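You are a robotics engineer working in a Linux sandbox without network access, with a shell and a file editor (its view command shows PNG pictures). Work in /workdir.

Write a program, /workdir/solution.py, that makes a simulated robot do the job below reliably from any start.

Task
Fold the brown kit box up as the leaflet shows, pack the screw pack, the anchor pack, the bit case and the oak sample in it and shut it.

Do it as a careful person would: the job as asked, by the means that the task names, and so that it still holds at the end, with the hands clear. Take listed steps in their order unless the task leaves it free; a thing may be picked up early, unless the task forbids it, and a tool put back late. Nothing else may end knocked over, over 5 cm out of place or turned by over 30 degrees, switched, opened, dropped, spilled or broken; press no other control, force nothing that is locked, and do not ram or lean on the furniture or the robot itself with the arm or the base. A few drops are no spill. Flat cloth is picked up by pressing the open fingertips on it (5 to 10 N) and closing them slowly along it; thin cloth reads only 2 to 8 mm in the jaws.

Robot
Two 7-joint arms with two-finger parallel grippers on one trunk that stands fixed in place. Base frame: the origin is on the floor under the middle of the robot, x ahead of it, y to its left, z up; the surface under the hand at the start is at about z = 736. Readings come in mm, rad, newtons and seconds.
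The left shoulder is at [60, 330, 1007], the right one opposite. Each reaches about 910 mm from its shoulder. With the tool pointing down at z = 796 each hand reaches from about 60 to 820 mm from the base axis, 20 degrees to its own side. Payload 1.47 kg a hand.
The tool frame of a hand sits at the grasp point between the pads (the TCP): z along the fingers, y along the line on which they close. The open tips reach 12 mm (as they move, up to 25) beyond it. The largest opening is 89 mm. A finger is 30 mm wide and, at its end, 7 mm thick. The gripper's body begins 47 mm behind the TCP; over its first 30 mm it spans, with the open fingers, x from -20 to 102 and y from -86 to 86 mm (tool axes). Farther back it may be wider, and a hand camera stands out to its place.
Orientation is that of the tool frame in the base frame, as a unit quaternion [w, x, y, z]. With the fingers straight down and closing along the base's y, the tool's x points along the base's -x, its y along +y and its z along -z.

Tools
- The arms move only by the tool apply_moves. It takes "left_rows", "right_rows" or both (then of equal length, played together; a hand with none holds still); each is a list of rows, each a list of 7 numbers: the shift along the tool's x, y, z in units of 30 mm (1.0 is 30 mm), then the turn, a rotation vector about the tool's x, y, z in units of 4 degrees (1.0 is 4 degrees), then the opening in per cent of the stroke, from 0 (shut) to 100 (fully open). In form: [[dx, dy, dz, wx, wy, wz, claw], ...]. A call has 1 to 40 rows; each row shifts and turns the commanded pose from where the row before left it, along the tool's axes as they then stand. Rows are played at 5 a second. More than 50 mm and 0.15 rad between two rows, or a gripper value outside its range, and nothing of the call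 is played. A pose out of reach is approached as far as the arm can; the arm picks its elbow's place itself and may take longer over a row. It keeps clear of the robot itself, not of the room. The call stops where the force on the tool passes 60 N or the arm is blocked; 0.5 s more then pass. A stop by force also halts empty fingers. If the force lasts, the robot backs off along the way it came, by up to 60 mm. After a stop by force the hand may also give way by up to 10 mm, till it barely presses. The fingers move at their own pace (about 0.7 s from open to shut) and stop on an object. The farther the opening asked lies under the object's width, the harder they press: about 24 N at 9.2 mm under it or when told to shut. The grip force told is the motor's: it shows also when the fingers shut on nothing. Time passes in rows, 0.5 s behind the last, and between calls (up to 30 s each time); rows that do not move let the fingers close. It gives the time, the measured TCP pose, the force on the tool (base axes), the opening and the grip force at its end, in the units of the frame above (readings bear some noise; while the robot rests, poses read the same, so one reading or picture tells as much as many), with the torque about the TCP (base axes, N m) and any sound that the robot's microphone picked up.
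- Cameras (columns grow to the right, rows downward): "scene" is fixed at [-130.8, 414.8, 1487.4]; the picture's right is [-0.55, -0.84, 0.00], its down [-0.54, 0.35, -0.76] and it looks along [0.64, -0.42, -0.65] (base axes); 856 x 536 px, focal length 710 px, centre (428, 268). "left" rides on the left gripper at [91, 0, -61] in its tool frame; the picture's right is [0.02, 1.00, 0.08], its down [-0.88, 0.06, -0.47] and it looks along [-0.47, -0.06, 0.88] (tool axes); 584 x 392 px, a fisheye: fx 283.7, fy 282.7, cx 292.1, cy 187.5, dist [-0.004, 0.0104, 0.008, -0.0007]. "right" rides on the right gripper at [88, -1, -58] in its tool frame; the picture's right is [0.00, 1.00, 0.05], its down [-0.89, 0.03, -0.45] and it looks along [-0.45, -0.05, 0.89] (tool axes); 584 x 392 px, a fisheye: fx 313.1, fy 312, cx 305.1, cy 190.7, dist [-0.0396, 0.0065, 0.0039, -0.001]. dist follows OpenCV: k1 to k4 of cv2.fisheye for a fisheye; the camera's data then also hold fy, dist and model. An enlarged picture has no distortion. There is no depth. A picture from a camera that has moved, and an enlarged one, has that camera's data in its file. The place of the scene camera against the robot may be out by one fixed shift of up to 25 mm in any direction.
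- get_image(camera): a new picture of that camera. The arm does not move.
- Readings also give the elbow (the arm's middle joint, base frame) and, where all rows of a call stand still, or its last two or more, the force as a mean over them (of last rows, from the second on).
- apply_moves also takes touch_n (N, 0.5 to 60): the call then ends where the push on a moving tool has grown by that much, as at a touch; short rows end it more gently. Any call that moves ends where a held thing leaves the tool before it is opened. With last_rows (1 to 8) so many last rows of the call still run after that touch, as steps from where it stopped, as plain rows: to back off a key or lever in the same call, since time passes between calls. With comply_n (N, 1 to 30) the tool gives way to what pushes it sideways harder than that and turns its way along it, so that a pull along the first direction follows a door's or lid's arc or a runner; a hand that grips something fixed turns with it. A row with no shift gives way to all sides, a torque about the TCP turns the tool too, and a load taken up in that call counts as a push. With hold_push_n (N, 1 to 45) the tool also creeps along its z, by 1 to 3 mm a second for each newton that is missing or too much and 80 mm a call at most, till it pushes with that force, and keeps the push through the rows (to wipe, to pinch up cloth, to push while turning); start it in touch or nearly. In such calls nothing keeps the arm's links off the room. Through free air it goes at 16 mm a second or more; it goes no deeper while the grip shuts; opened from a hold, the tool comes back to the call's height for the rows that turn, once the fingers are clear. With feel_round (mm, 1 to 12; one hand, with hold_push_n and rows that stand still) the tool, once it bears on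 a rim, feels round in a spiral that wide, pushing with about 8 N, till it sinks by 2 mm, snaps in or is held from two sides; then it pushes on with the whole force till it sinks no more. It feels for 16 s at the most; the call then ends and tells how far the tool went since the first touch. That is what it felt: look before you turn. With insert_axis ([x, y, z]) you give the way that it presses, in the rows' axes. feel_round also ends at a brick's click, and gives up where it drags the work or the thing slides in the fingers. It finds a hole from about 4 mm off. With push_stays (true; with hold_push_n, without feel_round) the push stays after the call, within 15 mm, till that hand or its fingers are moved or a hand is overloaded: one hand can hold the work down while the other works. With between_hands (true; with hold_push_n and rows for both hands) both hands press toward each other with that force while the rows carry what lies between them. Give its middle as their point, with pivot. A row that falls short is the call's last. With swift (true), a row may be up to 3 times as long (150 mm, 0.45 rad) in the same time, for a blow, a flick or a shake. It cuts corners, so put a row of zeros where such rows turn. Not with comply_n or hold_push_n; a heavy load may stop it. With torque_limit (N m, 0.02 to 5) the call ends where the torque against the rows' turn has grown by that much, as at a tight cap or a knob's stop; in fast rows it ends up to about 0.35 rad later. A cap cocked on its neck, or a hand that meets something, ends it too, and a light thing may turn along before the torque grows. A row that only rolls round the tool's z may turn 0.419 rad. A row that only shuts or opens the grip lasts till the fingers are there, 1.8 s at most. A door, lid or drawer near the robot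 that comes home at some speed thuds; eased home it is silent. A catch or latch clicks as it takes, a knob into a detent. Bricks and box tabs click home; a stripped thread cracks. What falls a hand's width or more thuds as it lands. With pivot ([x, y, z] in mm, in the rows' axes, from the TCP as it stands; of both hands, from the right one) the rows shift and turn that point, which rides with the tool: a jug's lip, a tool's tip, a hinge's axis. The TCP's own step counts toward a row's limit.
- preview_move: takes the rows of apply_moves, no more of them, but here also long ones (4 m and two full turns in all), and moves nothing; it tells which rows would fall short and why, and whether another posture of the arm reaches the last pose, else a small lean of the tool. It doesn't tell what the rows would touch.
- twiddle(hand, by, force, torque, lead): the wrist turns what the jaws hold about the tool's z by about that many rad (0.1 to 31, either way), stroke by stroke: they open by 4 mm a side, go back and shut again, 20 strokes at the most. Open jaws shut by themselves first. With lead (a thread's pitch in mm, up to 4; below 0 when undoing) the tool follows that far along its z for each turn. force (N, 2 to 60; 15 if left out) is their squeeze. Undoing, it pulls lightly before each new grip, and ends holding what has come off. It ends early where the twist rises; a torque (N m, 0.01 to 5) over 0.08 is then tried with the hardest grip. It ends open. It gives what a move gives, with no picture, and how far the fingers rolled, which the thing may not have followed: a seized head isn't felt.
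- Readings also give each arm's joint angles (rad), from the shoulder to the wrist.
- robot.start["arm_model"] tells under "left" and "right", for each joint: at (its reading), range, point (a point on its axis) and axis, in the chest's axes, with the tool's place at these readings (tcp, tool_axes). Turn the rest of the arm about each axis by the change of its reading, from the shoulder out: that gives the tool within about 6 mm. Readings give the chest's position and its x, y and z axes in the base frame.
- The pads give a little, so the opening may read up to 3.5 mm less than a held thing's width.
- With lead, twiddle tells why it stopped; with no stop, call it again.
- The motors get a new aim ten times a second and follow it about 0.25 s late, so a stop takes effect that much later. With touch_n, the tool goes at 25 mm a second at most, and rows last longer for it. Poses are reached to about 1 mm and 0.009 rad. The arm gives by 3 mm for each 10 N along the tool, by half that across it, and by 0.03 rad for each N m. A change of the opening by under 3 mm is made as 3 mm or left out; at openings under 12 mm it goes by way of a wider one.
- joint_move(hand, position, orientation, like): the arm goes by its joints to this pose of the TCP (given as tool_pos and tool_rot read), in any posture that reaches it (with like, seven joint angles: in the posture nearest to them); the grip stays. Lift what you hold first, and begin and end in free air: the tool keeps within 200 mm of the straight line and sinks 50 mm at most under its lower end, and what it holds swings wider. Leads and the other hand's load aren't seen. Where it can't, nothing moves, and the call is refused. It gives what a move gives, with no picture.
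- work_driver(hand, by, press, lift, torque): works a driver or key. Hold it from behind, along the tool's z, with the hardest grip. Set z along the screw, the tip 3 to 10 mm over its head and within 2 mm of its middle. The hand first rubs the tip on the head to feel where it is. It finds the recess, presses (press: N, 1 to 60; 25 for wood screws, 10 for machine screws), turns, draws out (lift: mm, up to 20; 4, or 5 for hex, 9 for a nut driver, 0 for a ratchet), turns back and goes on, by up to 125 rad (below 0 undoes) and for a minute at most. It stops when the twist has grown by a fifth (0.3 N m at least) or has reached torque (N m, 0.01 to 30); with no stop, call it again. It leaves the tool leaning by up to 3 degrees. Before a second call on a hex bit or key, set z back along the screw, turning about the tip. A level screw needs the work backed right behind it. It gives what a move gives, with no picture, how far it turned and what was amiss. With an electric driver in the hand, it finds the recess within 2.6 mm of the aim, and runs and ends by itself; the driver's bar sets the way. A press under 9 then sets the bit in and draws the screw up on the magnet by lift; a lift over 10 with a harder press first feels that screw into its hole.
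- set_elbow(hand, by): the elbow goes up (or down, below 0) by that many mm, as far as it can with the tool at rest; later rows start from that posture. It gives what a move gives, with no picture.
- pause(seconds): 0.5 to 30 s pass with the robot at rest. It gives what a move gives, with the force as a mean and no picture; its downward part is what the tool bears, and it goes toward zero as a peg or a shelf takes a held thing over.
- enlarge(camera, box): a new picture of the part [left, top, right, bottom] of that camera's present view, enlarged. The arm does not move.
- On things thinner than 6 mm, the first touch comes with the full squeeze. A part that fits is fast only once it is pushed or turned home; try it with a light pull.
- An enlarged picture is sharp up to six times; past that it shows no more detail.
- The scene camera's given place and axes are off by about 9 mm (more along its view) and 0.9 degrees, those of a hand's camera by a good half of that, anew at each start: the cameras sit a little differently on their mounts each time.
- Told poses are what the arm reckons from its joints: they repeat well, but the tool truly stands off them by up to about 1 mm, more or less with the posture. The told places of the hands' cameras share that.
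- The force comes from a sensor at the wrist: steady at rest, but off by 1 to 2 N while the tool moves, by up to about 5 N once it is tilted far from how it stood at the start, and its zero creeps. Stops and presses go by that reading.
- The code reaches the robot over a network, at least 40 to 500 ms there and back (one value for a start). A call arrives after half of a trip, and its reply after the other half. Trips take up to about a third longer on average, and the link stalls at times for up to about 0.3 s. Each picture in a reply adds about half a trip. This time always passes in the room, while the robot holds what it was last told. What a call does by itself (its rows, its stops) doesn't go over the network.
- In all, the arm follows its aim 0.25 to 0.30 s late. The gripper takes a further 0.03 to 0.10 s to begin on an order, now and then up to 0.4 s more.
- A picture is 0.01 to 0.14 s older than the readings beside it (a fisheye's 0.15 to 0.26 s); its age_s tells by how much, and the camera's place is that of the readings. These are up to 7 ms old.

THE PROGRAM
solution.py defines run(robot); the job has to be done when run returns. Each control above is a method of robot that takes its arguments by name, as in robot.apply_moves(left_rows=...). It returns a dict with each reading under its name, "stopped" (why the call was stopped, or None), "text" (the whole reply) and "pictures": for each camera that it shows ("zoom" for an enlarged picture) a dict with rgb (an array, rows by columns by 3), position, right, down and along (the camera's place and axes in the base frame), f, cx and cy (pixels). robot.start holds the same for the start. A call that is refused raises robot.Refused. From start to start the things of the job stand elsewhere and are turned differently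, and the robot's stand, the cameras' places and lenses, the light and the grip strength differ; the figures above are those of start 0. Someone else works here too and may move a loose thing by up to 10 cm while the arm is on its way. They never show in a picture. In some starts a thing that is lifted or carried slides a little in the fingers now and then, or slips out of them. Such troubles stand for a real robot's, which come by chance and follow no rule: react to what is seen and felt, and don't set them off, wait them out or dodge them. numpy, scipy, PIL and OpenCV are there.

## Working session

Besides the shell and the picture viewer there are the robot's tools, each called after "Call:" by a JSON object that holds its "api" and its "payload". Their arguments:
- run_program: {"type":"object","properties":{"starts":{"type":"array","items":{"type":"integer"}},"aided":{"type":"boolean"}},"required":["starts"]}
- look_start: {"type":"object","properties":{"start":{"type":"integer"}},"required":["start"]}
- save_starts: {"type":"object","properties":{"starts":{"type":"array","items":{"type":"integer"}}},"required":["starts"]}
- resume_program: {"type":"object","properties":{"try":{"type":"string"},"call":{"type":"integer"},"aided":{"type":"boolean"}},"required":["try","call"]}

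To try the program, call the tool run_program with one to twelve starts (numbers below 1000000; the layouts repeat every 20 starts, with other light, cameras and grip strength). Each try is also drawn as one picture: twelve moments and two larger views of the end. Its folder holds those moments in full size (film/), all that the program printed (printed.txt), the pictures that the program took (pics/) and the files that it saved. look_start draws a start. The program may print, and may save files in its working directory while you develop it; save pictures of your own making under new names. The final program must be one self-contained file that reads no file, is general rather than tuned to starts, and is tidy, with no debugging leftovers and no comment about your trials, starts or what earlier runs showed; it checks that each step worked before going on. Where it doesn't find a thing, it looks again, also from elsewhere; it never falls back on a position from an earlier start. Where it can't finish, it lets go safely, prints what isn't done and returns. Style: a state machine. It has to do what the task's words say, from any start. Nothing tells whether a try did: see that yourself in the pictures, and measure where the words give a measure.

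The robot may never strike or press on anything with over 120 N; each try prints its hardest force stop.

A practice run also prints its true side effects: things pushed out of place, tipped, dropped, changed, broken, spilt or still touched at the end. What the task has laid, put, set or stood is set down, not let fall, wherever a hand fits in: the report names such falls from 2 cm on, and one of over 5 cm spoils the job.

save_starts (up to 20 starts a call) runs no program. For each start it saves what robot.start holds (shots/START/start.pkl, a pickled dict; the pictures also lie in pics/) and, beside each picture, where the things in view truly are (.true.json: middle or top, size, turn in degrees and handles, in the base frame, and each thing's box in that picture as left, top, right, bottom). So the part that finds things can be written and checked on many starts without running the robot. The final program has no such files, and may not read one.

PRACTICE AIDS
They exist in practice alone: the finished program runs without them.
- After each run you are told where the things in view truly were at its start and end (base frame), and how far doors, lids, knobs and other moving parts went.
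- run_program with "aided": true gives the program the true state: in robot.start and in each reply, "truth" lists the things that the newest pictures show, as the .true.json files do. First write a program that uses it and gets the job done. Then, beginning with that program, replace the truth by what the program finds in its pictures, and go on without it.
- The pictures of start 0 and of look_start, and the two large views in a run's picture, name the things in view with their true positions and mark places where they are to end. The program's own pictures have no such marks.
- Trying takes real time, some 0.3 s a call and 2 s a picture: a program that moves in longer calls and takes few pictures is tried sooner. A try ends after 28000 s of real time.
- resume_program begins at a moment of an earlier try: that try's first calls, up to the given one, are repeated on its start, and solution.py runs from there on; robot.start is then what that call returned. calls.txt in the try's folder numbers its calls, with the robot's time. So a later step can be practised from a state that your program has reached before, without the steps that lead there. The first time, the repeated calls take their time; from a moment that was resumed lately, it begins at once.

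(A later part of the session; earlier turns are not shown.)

```bash
cd /workdir && ls && ls dev runs | head -120 && wc -l dev/*.py
```

```text
__pycache__
dev
pics
runs
shots
solution.py
start0
dev:
back.py
cam.py
e1.py
e2.py
e3.py
e4.py
e5.py
e6.py
e7.py
e8.py
fold.py
front.py
geo.py
kin.py
last
lib0.py
lib1.py
lib2.py
m0.png
m12.png
m16.png
m4.png
m8.png
mk
mont.py
orth.py
show
shut.py
v.png
x

runs:
002_start5
003_start16
005_start1
006_start1
007_start1
008_start1
009_start1
010_start1
012_start148
013_start148
014_start148
015_start148
016_start148
017_start148
018_start148
019_start148
020_start148
021_start148
022_start148
023_start148
024_start148
025_start148
026_start148
027_start148
028_start148
029_start148
030_start148
031_start148
032_start148
033_start148
034_start148
035_start148
036_start148
037_start148
038_start148
039_start148
040_start148
041_start148
042_start148
043_start0
043_start1
043_start2
043_start28
043_start3
043_start4
043_start5
043_start6
043_start7
043_start9
   60 dev/back.py
   13 dev/cam.py
   19 dev/e1.py
   26 dev/e2.py
   16 dev/e3.py
   13 dev/e4.py
   12 dev/e5.py
   14 dev/e6.py
    5 dev/e7.py
   15 dev/e8.py
   23 dev/fold.py
   35 dev/front.py
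   16 dev/geo.py
   29 dev/kin.py
   73 dev/lib0.py
   50 dev/lib1.py
   79 dev/lib2.py
    9 dev/mont.py
   17 dev/orth.py
   31 dev/shut.py
  555 total
```

```bash
cd /workdir && cat dev/x dev/show dev/last; cat dev/lib0.py dev/kin.py dev/lib1.py dev/lib2.py
```

```text
#!/bin/bash
cd /workdir; dev/mk dev/lib0.py dev/kin.py dev/lib1.py dev/lib2.py "$@"
#!/bin/bash
cd /workdir; d=$(dev/last); echo $d; sed -E "${3:-}" $d/log.txt | sed -E 's/ O \[[^]]*\] \[[^]]*\]//; s/ +/ /g' | cut -c1-260; tail -1 $d/calls.txt; date
python3 dev/mont.py dev/v.png ${1:-2} ${2:-600} $(ls $d/pics/*.png | grep -v scene) 2>/dev/null
#!/bin/bash
ls -d /workdir/runs/* | tail -${1:-1} | head -1
import numpy as np, time
from scipy.spatial.transform import Rotation as Rot, Slerp
np.set_printoptions(precision=1, suppress=True, linewidth=200)
Z=np.array([0,0,1.])
def unit(v):
    v=np.asarray(v,float); return v/np.linalg.norm(v)
def qmat(q): return Rot.from_quat([q[1],q[2],q[3],q[0]]).as_matrix()
def rot(axis,deg): return Rot.from_rotvec(unit(axis)*np.radians(deg)).as_matrix()
def frame(z,x):
    z=unit(z); x=np.asarray(x,float); x=unit(x-z*(x@z)); return np.c_[x,np.cross(z,x),z]
class Rig:
    def __init__(s,robot):
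        s.robot=robot; s.T={}; s.r={}; s.take(robot.start)
        if 'left_tool_pos' not in s.r: s.take(robot.pause(seconds=0.5))
        s.cmd={h:s.pose(h) for h in ('left','right')}
        s.claw={h:min(100,max(0,s.r[h+'_gripper_width']/0.888)) for h in ('left','right')}
        for h in s.claw:
            if s.claw[h]<2: s.claw[h]=0
    def take(s,r):
        s.r.update({k:v for k,v in r.items()}); s.last=r
        for t in r.get('truth') or []: s.T[t['name'].replace('brown kit box','').strip() or 'box']=t
        return r
    def pose(s,h): return np.array(s.r[h+'_tool_pos'],float),qmat(s.r[h+'_tool_rot'])
    def force(s,h): return np.array(s.r[h+'_force'])
    def sync(s,h): s.cmd[h]=s.pose(h)
    def rows(s,h,way,step=20,turn=7):
        p,R=s.cmd[h]; c=s.claw[h]; out=[]
        for w in way:
            p1=np.asarray(w[0],float) if w[0] is not None else p; R1=w[1] if len(w)>1 and w[1] is not None else R; c1=w[2] if len(w)>2 and w[2] is not None else c
            st=w[3] if len(w)>3 else step
            rv=Rot.from_matrix(R.T@R1).as_rotvec()
            n=max(1,int(np.ceil(max(np.linalg.norm(p1-p)/st,np.degrees(np.linalg.norm(rv))/turn)-1e-6)))
            for i in range(n):
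                Ri=R@Rot.from_rotvec(rv*i/n).as_matrix()
                out.append([*(Ri.T@(p1-p)/n/30),*(np.degrees(rv)/n/4),float(c+(c1-c)*(i+1)/n)])
            p,R,c=p1,R1,c1
        return [[float(x) for x in r] for r in out],(p,R),c
    def go(s,h,*way,step=20,turn=7,**kw):
        rows,end,c=s.rows(h,way,step,turn); short=False
        for i in range(0,len(rows),40):
            r=s.take(s.robot.apply_moves(**{h+'_rows':rows[i:i+40]},**kw))
            rem=[l for l in r['text'].split('\n') if not l.startswith(('time_s','left_','right_','chest','left joints allow','right joints allow')) and 'as was asked' not in l]
            if rem: print('  REM',rem); short=True
            if r['stopped']: break
        s.claw[h]=c
        if r['stopped']:
            (print('  stopped',h,r['stopped']) if 'as was asked' not in r['stopped'] else None); s.sync(h)
        else:
            s.cmd[h]=end
            d=np.linalg.norm(end[0]-s.pose(h)[0])
            if 'hold_push_n' in kw: s.sync(h)
            elif d>2+0.7*np.linalg.norm(s.force(h)): print('  OFF',h,end[0]-s.pose(h)[0],s.r[h+'_joint angles']); s.sync(h)
        return r
    def jm(s,h,p,R,like=None):
        q=Rot.from_matrix(R).as_quat()
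        kw={} if like is None else {'like':[float(x) for x in like]}
        r=s.take(s.robot.joint_move(hand=h,position=[float(x) for x in p],orientation=[float(q[3]),*map(float,q[:3])],**kw)); s.sync(h); return r
    def pic(s,c='scene'): return s.take(s.robot.get_image(camera=c))
    def zoom(s,P,half=150,c='scene'):
        k=s.robot.start['pictures'].get('scene') if c=='scene' and 'scene' in s.robot.start.get('pictures',{}) else s.pic(c)['pictures'][c]
        if c=='scene': s.robot.start.setdefault('pictures',{})['scene']=k
        d=np.asarray(P)-k['position']; x,y,z=d@k['right'],d@k['down'],d@k['along']
        if 'dist' in k:
            r=np.hypot(x,y); th=np.arctan2(r,z); u,v=k['cx']+k['f']*th*x/r,k['cy']+k['f']*th*y/r
        else: u,v=k['cx']+k['f']*x/z,k['cy']+k['f']*y/z
        a=k['f']*half/np.linalg.norm(d); Hh,Ww=k['rgb'].shape[:2]
        return s.take(s.robot.enlarge(camera=c,box=[int(max(0,u-a*1.5)),int(max(0,v-a)),int(min(Ww,u+a*1.5)),int(min(Hh,v+a))]))
    def boxframe(s):
        b=s.T['box']; ax=[t for n,t in s.T.items() if n in('front wall','back wall')]
        R=rot(Z,b['yaw']); return np.array([*b['centre'][:2],b['foot_top_z'][0]]),R
    def ang(s,*names):
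        now={t['name'].replace('brown kit box','').strip():t['now'] for t in s.last.get('truth') or [] if 'now' in t}
        return ' '.join(f"{''.join(w[0] for w in n.split()) if n!='lid' else n}={a:.0f}" for n,a in sorted(now.items()) if (n in names if names else abs(a)>0.5))
class Kin:
    def __init__(s,m,chest_p,chest_R):
        s.q0=np.array(m['at']); s.lim=np.array(m['range']); C=np.array(chest_R).T; c=np.array(chest_p)
        s.P=np.array(m['point'])@C.T+c; s.A=np.array([unit(a) for a in m['axis']])@C.T
        s.tcp=C@np.array(m['tcp'])+c; s.R0=C@np.array(m['tool_axes']).T
    def fk(s,q):
        R=np.eye(3); t=np.zeros(3); P=np.zeros((7,3)); A=np.zeros((7,3))
        Rs=Rot.from_rotvec(s.A*(np.asarray(q)-s.q0)[:,None]).as_matrix()
        for i in range(7):
            P[i]=R@s.P[i]+t; A[i]=R@s.A[i]
            t=t+R@(s.P[i]-Rs[i]@s.P[i]); R=R@Rs[i]
        return R@s.tcp+t,R@s.R0,P,A
    def ik(s,p,R,q,it=60):
        q=np.array(q,float)
        for _ in range(it):
            pp,RR,P,A=s.fk(q)
            e=np.r_[(p-pp)/300,Rot.from_matrix(R@RR.T).as_rotvec()]
            if np.abs(e).max()<1e-3: break
            J=np.r_[np.cross(A,pp-P).T/300,A.T]
            d=J.T@np.linalg.solve(J@J.T+1e-3*np.eye(6),e)
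            q=q+d*min(1,0.4/np.abs(d).max())
        return q,np.abs(e).max()
    def natural(s,p,R):
        w=np.asarray(p)-R[:,2]*250-s.P[0]; sg=s.A[0][2]
        q=np.array([sg*np.arctan2(w[1],w[0]),0.2,0,1.5,0,1.2,0])
        _,RR,_,A=s.fk(q); x=R[:,0]
        q[6]=np.arctan2(np.cross(RR[:,0],x)@A[6],RR[:,0]@x)
        q,e=s.ik(p,R,q); q[6]=(q[6]+np.pi)%(2*np.pi)-np.pi
        return q,e
TIP=24.3
_log=open('log.txt','w')
def print(*a):
    _log.write(' '.join(str(x) for x in a)+'\n'); _log.flush()
class Exp(Rig):
    def setup(s):
        st=s.robot.start
        s.K={h:Kin(st['arm_model'][h],s.r['chest position'],s.r['chest axes']) for h in('left','right')}
        s.O,s.B=s.boxframe(); s.W,s.D=s.T['box']['size'][:2]
        s.F,s.Bk=('left','right') if s.B[1,1]<0 else ('right','left')
    def w(s,p): return s.O+s.B@np.asarray(p,float)
    def loc(s,P): return s.B.T@(np.asarray(P)-s.O)
    def tp(s,p,R,c=None,*a):
        R=s.B@R; return (s.w(p)-R[:,2]*TIP,R,c,*a)
    def tip(s,h,cmd=False):
        p,R=s.cmd[h] if cmd else s.pose(h); return s.loc(p+R[:,2]*TIP)
    def f(s,h): return s.B.T@s.force(h)
    def jump(s,h,p,R):
        P,R,_=s.tp(p,R); q,e=s.K[h].natural(P,R); r=s.jm(h,P,R,q); print('jump',h,q.round(2).tolist(),r[h+'_joint angles'],r['stopped'],r['time_s']); return r
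    def rep(s,h,tag=''):
        o='left' if h=='right' else 'right'
        print(tag,'tip',s.tip(h),'F',s.f(h),'O',s.tip(o)[:2],s.f(o),s.ang(),'box',s.loc(s.T['box']['centre']).round(0),s.T['box']['yaw'],s.T['box']['tilt'])
def ori(cam,lean=(0,0)):
    l=np.array([*lean,0.],float); a=np.linalg.norm(l)
    R=frame(-Z,[*cam,0])
    return R if a<1e-6 else rot(np.cross(Z,l),a)@R
def both(g,wl,wr,step=20,turn=7,**kw):
    (a,ea,ca),(b,eb,cb)=g.rows('left',wl,step,turn),g.rows('right',wr,step,turn)
    n=max(len(a),len(b)); a+=[[0]*6+[ca]]*(n-len(a)); b+=[[0]*6+[cb]]*(n-len(b))
    r=g.take(g.robot.apply_moves(left_rows=a,right_rows=b,**kw)); g.cmd={'left':ea,'right':eb}; g.claw={'left':ca,'right':cb}
    rem=[l for l in r['text'].split('\n') if not l.startswith(('time_s','left_','right_','chest','left joints allow','right joints allow')) and 'as was asked' not in l]
    if rem: print('  REM',rem); g.sync('left'); g.sync('right')
    return r
def hold(g,h,p,R,c,n=20):
    g.go(h,g.tp([*p,70],R,c),g.tp([*p,12],R,c),step=40); g.go(h,g.tp([*p,-20],R),step=4,touch_n=3)
    g.go(h,*[(None,)]*6,hold_push_n=n,push_stays=True,insert_axis=(g.cmd[h][1].T@-Z).tolist()); g.rep(h,'hold')
sd=lambda a:np.sin(np.radians(a)); cd=lambda a:np.cos(np.radians(a))
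def hold(g,h,p,R,c,n=20):
    g.go(h,g.tp([*p,70],R,c),g.tp([*p,12],R,c),step=40); g.go(h,g.tp([*p,-20],R),step=4,touch_n=3)
    p0=g.pose(h)[0]; kw=dict(hold_push_n=n,push_stays=True,insert_axis=(g.cmd[h][1].T@-Z).tolist())
    g.go(h,*[(None,)]*6,**kw); g.rep(h,'hold')
    d=(p0-g.pose(h)[0]+0.4*g.force(h))*[1,1,0]
    g.go(h,(g.cmd[h][0]+d,),*[(None,)]*2,**kw); g.rep(h,'hold2')
def axis(g,h,v): return (g.cmd[h][1].T@g.B@unit(v)).tolist()
def reach(w):
    # fingertip beyond TCP at opening w
    return 25.3-0.00266*(w-19)**2
def pad(g,p,R,c,out):
    # p: tip edge of the pad of the finger on the side `out`
    w=c*0.888; R=g.B@R; y=R[:,1]*np.sign(R[:,1]@g.B@np.asarray(out,float)); return (g.w(p)-y*w/2-R[:,2]*reach(w),R,c)
sd=lambda a:np.sin(np.radians(a)); cd=lambda a:np.cos(np.radians(a))
still=lambda n:[(None,)]*n
def reach(w): return 25.3-0.00266*(w-19)**2
class G(Exp):
    def go(s,h,*way,step=20,turn=7,**kw):
        s.sync(h); rows,end,c=s.rows(h,way,step,turn)
        for i in range(0,len(rows),40):
            r=s.take(s.robot.apply_moves(**{h+'_rows':rows[i:i+40]},**kw))
            rem=[l for l in r['text'].split('\n') if not l.startswith(('time_s','left_','right_','chest','left joints allow','right joints allow')) and 'as was asked' not in l]
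            if rem: print('  REM',rem)
            if r['stopped']: break
        s.claw[h]=c; s.sync(h)
        if r['stopped'] and 'left the tool' in r['stopped']: return s.go(h,(end[0],end[1],c),step=step,turn=turn,**kw)
        return r
    def frame(s): s.O,s.B=s.boxframe()
    def axis(s,h,v): return (s.pose(h)[1].T@s.B@unit(v)).tolist()
    def pad(s,p,R,c,out):
        w=c*0.888; R=s.B@R; y=R[:,1]*np.sign(R[:,1]@s.B@np.asarray(out,float)); return (s.w(p)-y*w/2-R[:,2]*reach(w),R,c)
    def padat(s,h,out):
        p,R=s.pose(h); w=s.r[h+'_gripper_width']; y=R[:,1]*np.sign(R[:,1]@s.B@np.asarray(out,float)); return s.loc(p+y*w/2+R[:,2]*reach(w))
    def by(s,h,*ds):
        p=s.pose(h)[0]; return [(p+s.B@np.asarray(d,float),) for d in ds]
    def rep(s,h,tag='',out=None):
        o='left' if h=='right' else 'right'
        print(f"{s.r['time_s']:.0f}",tag,'tip',s.tip(h) if out is None else s.padat(h,out),'F',s.f(h),'w',s.r[h+'_gripper_width'],'O',s.tip(o)[:2],s.f(o),s.ang(),'box',s.loc(s.T['box']['centre']).round(0),s.T['box']['yaw'],s.T['box']['tilt'])
def hold(g,h,p,R,c,n=20):
    up=TIP-reach(c*.888); 
    g.go(h,g.tp([*p,70],R,c),g.tp([*p,14-up],R,c),step=40); g.go(h,g.tp([*p,-25],R),step=4,touch_n=3)
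    g.go(h,*still(6),hold_push_n=n,push_stays=True,insert_axis=g.axis(h,-Z)); g.rep(h,'hold')
def side(g,h,s,y,H,cam=(0,1),wait=5):
    W=g.W; out=[s,0,0]
    def cor(x,z,L): return g.pad([s*(W/2+x),y,z],ori(cam,(s*L,0)),100,out)
    def at(a,r): return cor(r*cd(a)+1.5*sd(a),1.5+r*sd(a)-1.5*cd(a),8)
    def arc(aa): return g.by(h,*[[s*(H*cd(a)-H*cd(aa[0])),0,H*(sd(a)-sd(aa[0]))] for a in aa[1:]])
    g.go(h,cor(H+6,70,5),cor(H+6,8,5),step=40); x0=H+1
    for k in range(4):
        g.go(h,cor(x0+4,-2.5,5),step=4); g.rep(h,'table',out)
        ax=g.axis(h,[-s,0,0])
        g.go(h,*still(8),hold_push_n=12,insert_axis=ax); g.rep(h,'load',out); x0=s*g.padat(h,out)[0]-W/2
        g.go(h,*arc((0,4,9,15,21,28,35,41)),step=10,hold_push_n=11,insert_axis=ax); g.rep(h,'arc',out)
        ok=s*g.f(h)[0]>3
        g.go(h,*g.by(h,[s*22,0,0]),cor(x0+5,5,5)); g.rep(h,'back',out)
        if ok: break
    g.go(h,cor(x0+4,3,5)); g.go(h,*still(7),hold_push_n=6,insert_axis=ax); g.rep(h,'load2',out)
    g.O=g.O+g.B[:,0]*(g.padat(h,out)[0]-s*(W/2+H-3))
    g.go(h,*arc((14,20,27,34,41,49,57,65)),step=10,hold_push_n=6,insert_axis=ax); g.rep(h,'arc2',out)
    g.go(h,at(80,H-10),at(95,H-12),step=10); g.rep(h,'up',out)
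    g.go(h,*[at(a,H-12) for a in (110,122,132)],step=12); g.rep(h,'over',out)
    g.go(h,at(134,H-12)); g.take(g.robot.pause(seconds=wait)); g.rep(h,'over',out)
    g.go(h,at(110,H-10),at(80,H-10),cor(35,H-5,8),cor(35,75,8)); g.rep(h,'free',out)
def ear(g,h,s,e,H,amax=135,cam=(0,1),lean=10,wait=15):
    W,D=g.W,g.D
    def at(a,r=36,z=15):
        c=np.array([s*(W/2+1),e*(D/2-3)]); u=np.array([-s*sd(a),e*cd(a)]); n=np.array([s*cd(a),e*sd(a)])
        p=c+r*u+n*(1.5+5*abs(n[0])+14*abs(n[1]))
        return g.tp([*p,z+7*max(0,sd(a))],ori(cam,(10*n[0],e*lean)),0)
    g.go(h,at(-40,40,75),at(-40,40),step=40); 
    g.go(h,*[at(a) for a in (-20,0,20,40)],step=15); g.rep(h,f'ear40')
    g.go(h,*[at(a) for a in (60,75,90,105,120,135,150) if a<amax],at(amax),*still(wait),step=15); g.rep(h,f'ear')
    g.go(h,at(110),at(85),at(60),at(60,36,80)); g.rep(h,'free')
class Wall:
    def __init__(s,g,h,hinge,out,L,cam,c,lean):
        s.g,s.h,s.hinge,s.out,s.L,s.cam,s.c,s.lean=g,h,np.array([*hinge,0.]),np.array([*out,0.]),L,cam,c,lean
    def cor(s,x,z,l=None): return s.g.pad(s.hinge+s.out*x+Z*z,ori(s.cam,s.out[:2]*(s.lean if l is None else l)),s.c,s.out)
    def at(s,a,r,l=None): return s.cor(r*cd(a)+1.5*sd(a),1.5+r*sd(a)-1.5*cd(a),l)
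    def arc(s,aa): return s.g.by(s.h,*[s.L*(s.out*(cd(a)-cd(aa[0]))+Z*(sd(a)-sd(aa[0]))) for a in aa[1:]])
    def x(s): return (s.g.padat(s.h,s.out)-s.hinge)@s.out
    def rep(s,t): s.g.rep(s.h,t,s.out)
    def pry(s,aa,n=11):
        g,h=s.g,s.h; x0=s.L+1
        g.go(h,s.cor(x0+5,80),s.cor(x0+5,8),step=40)
        for k in range(4):
            g.go(h,s.cor(x0+5,-5),step=2,touch_n=3); s.rep('table')
            ax=g.axis(h,-s.out)
            g.go(h,*g.by(h,-s.out*3-Z*.5,-s.out*6-Z),*still(6),hold_push_n=n+1,insert_axis=ax); s.rep('load'); x0=s.x()
            g.go(h,*s.arc(aa),step=20); s.rep('arc')
            ok=g.f(h)@s.out>2
            g.go(h,*still(5),s.cor(x0+18,s.L*sd(aa[-1])),s.cor(x0+18,8),step=25); g.go(h,s.cor(x0+5,3)); s.rep('back')
            if ok: return x0
```

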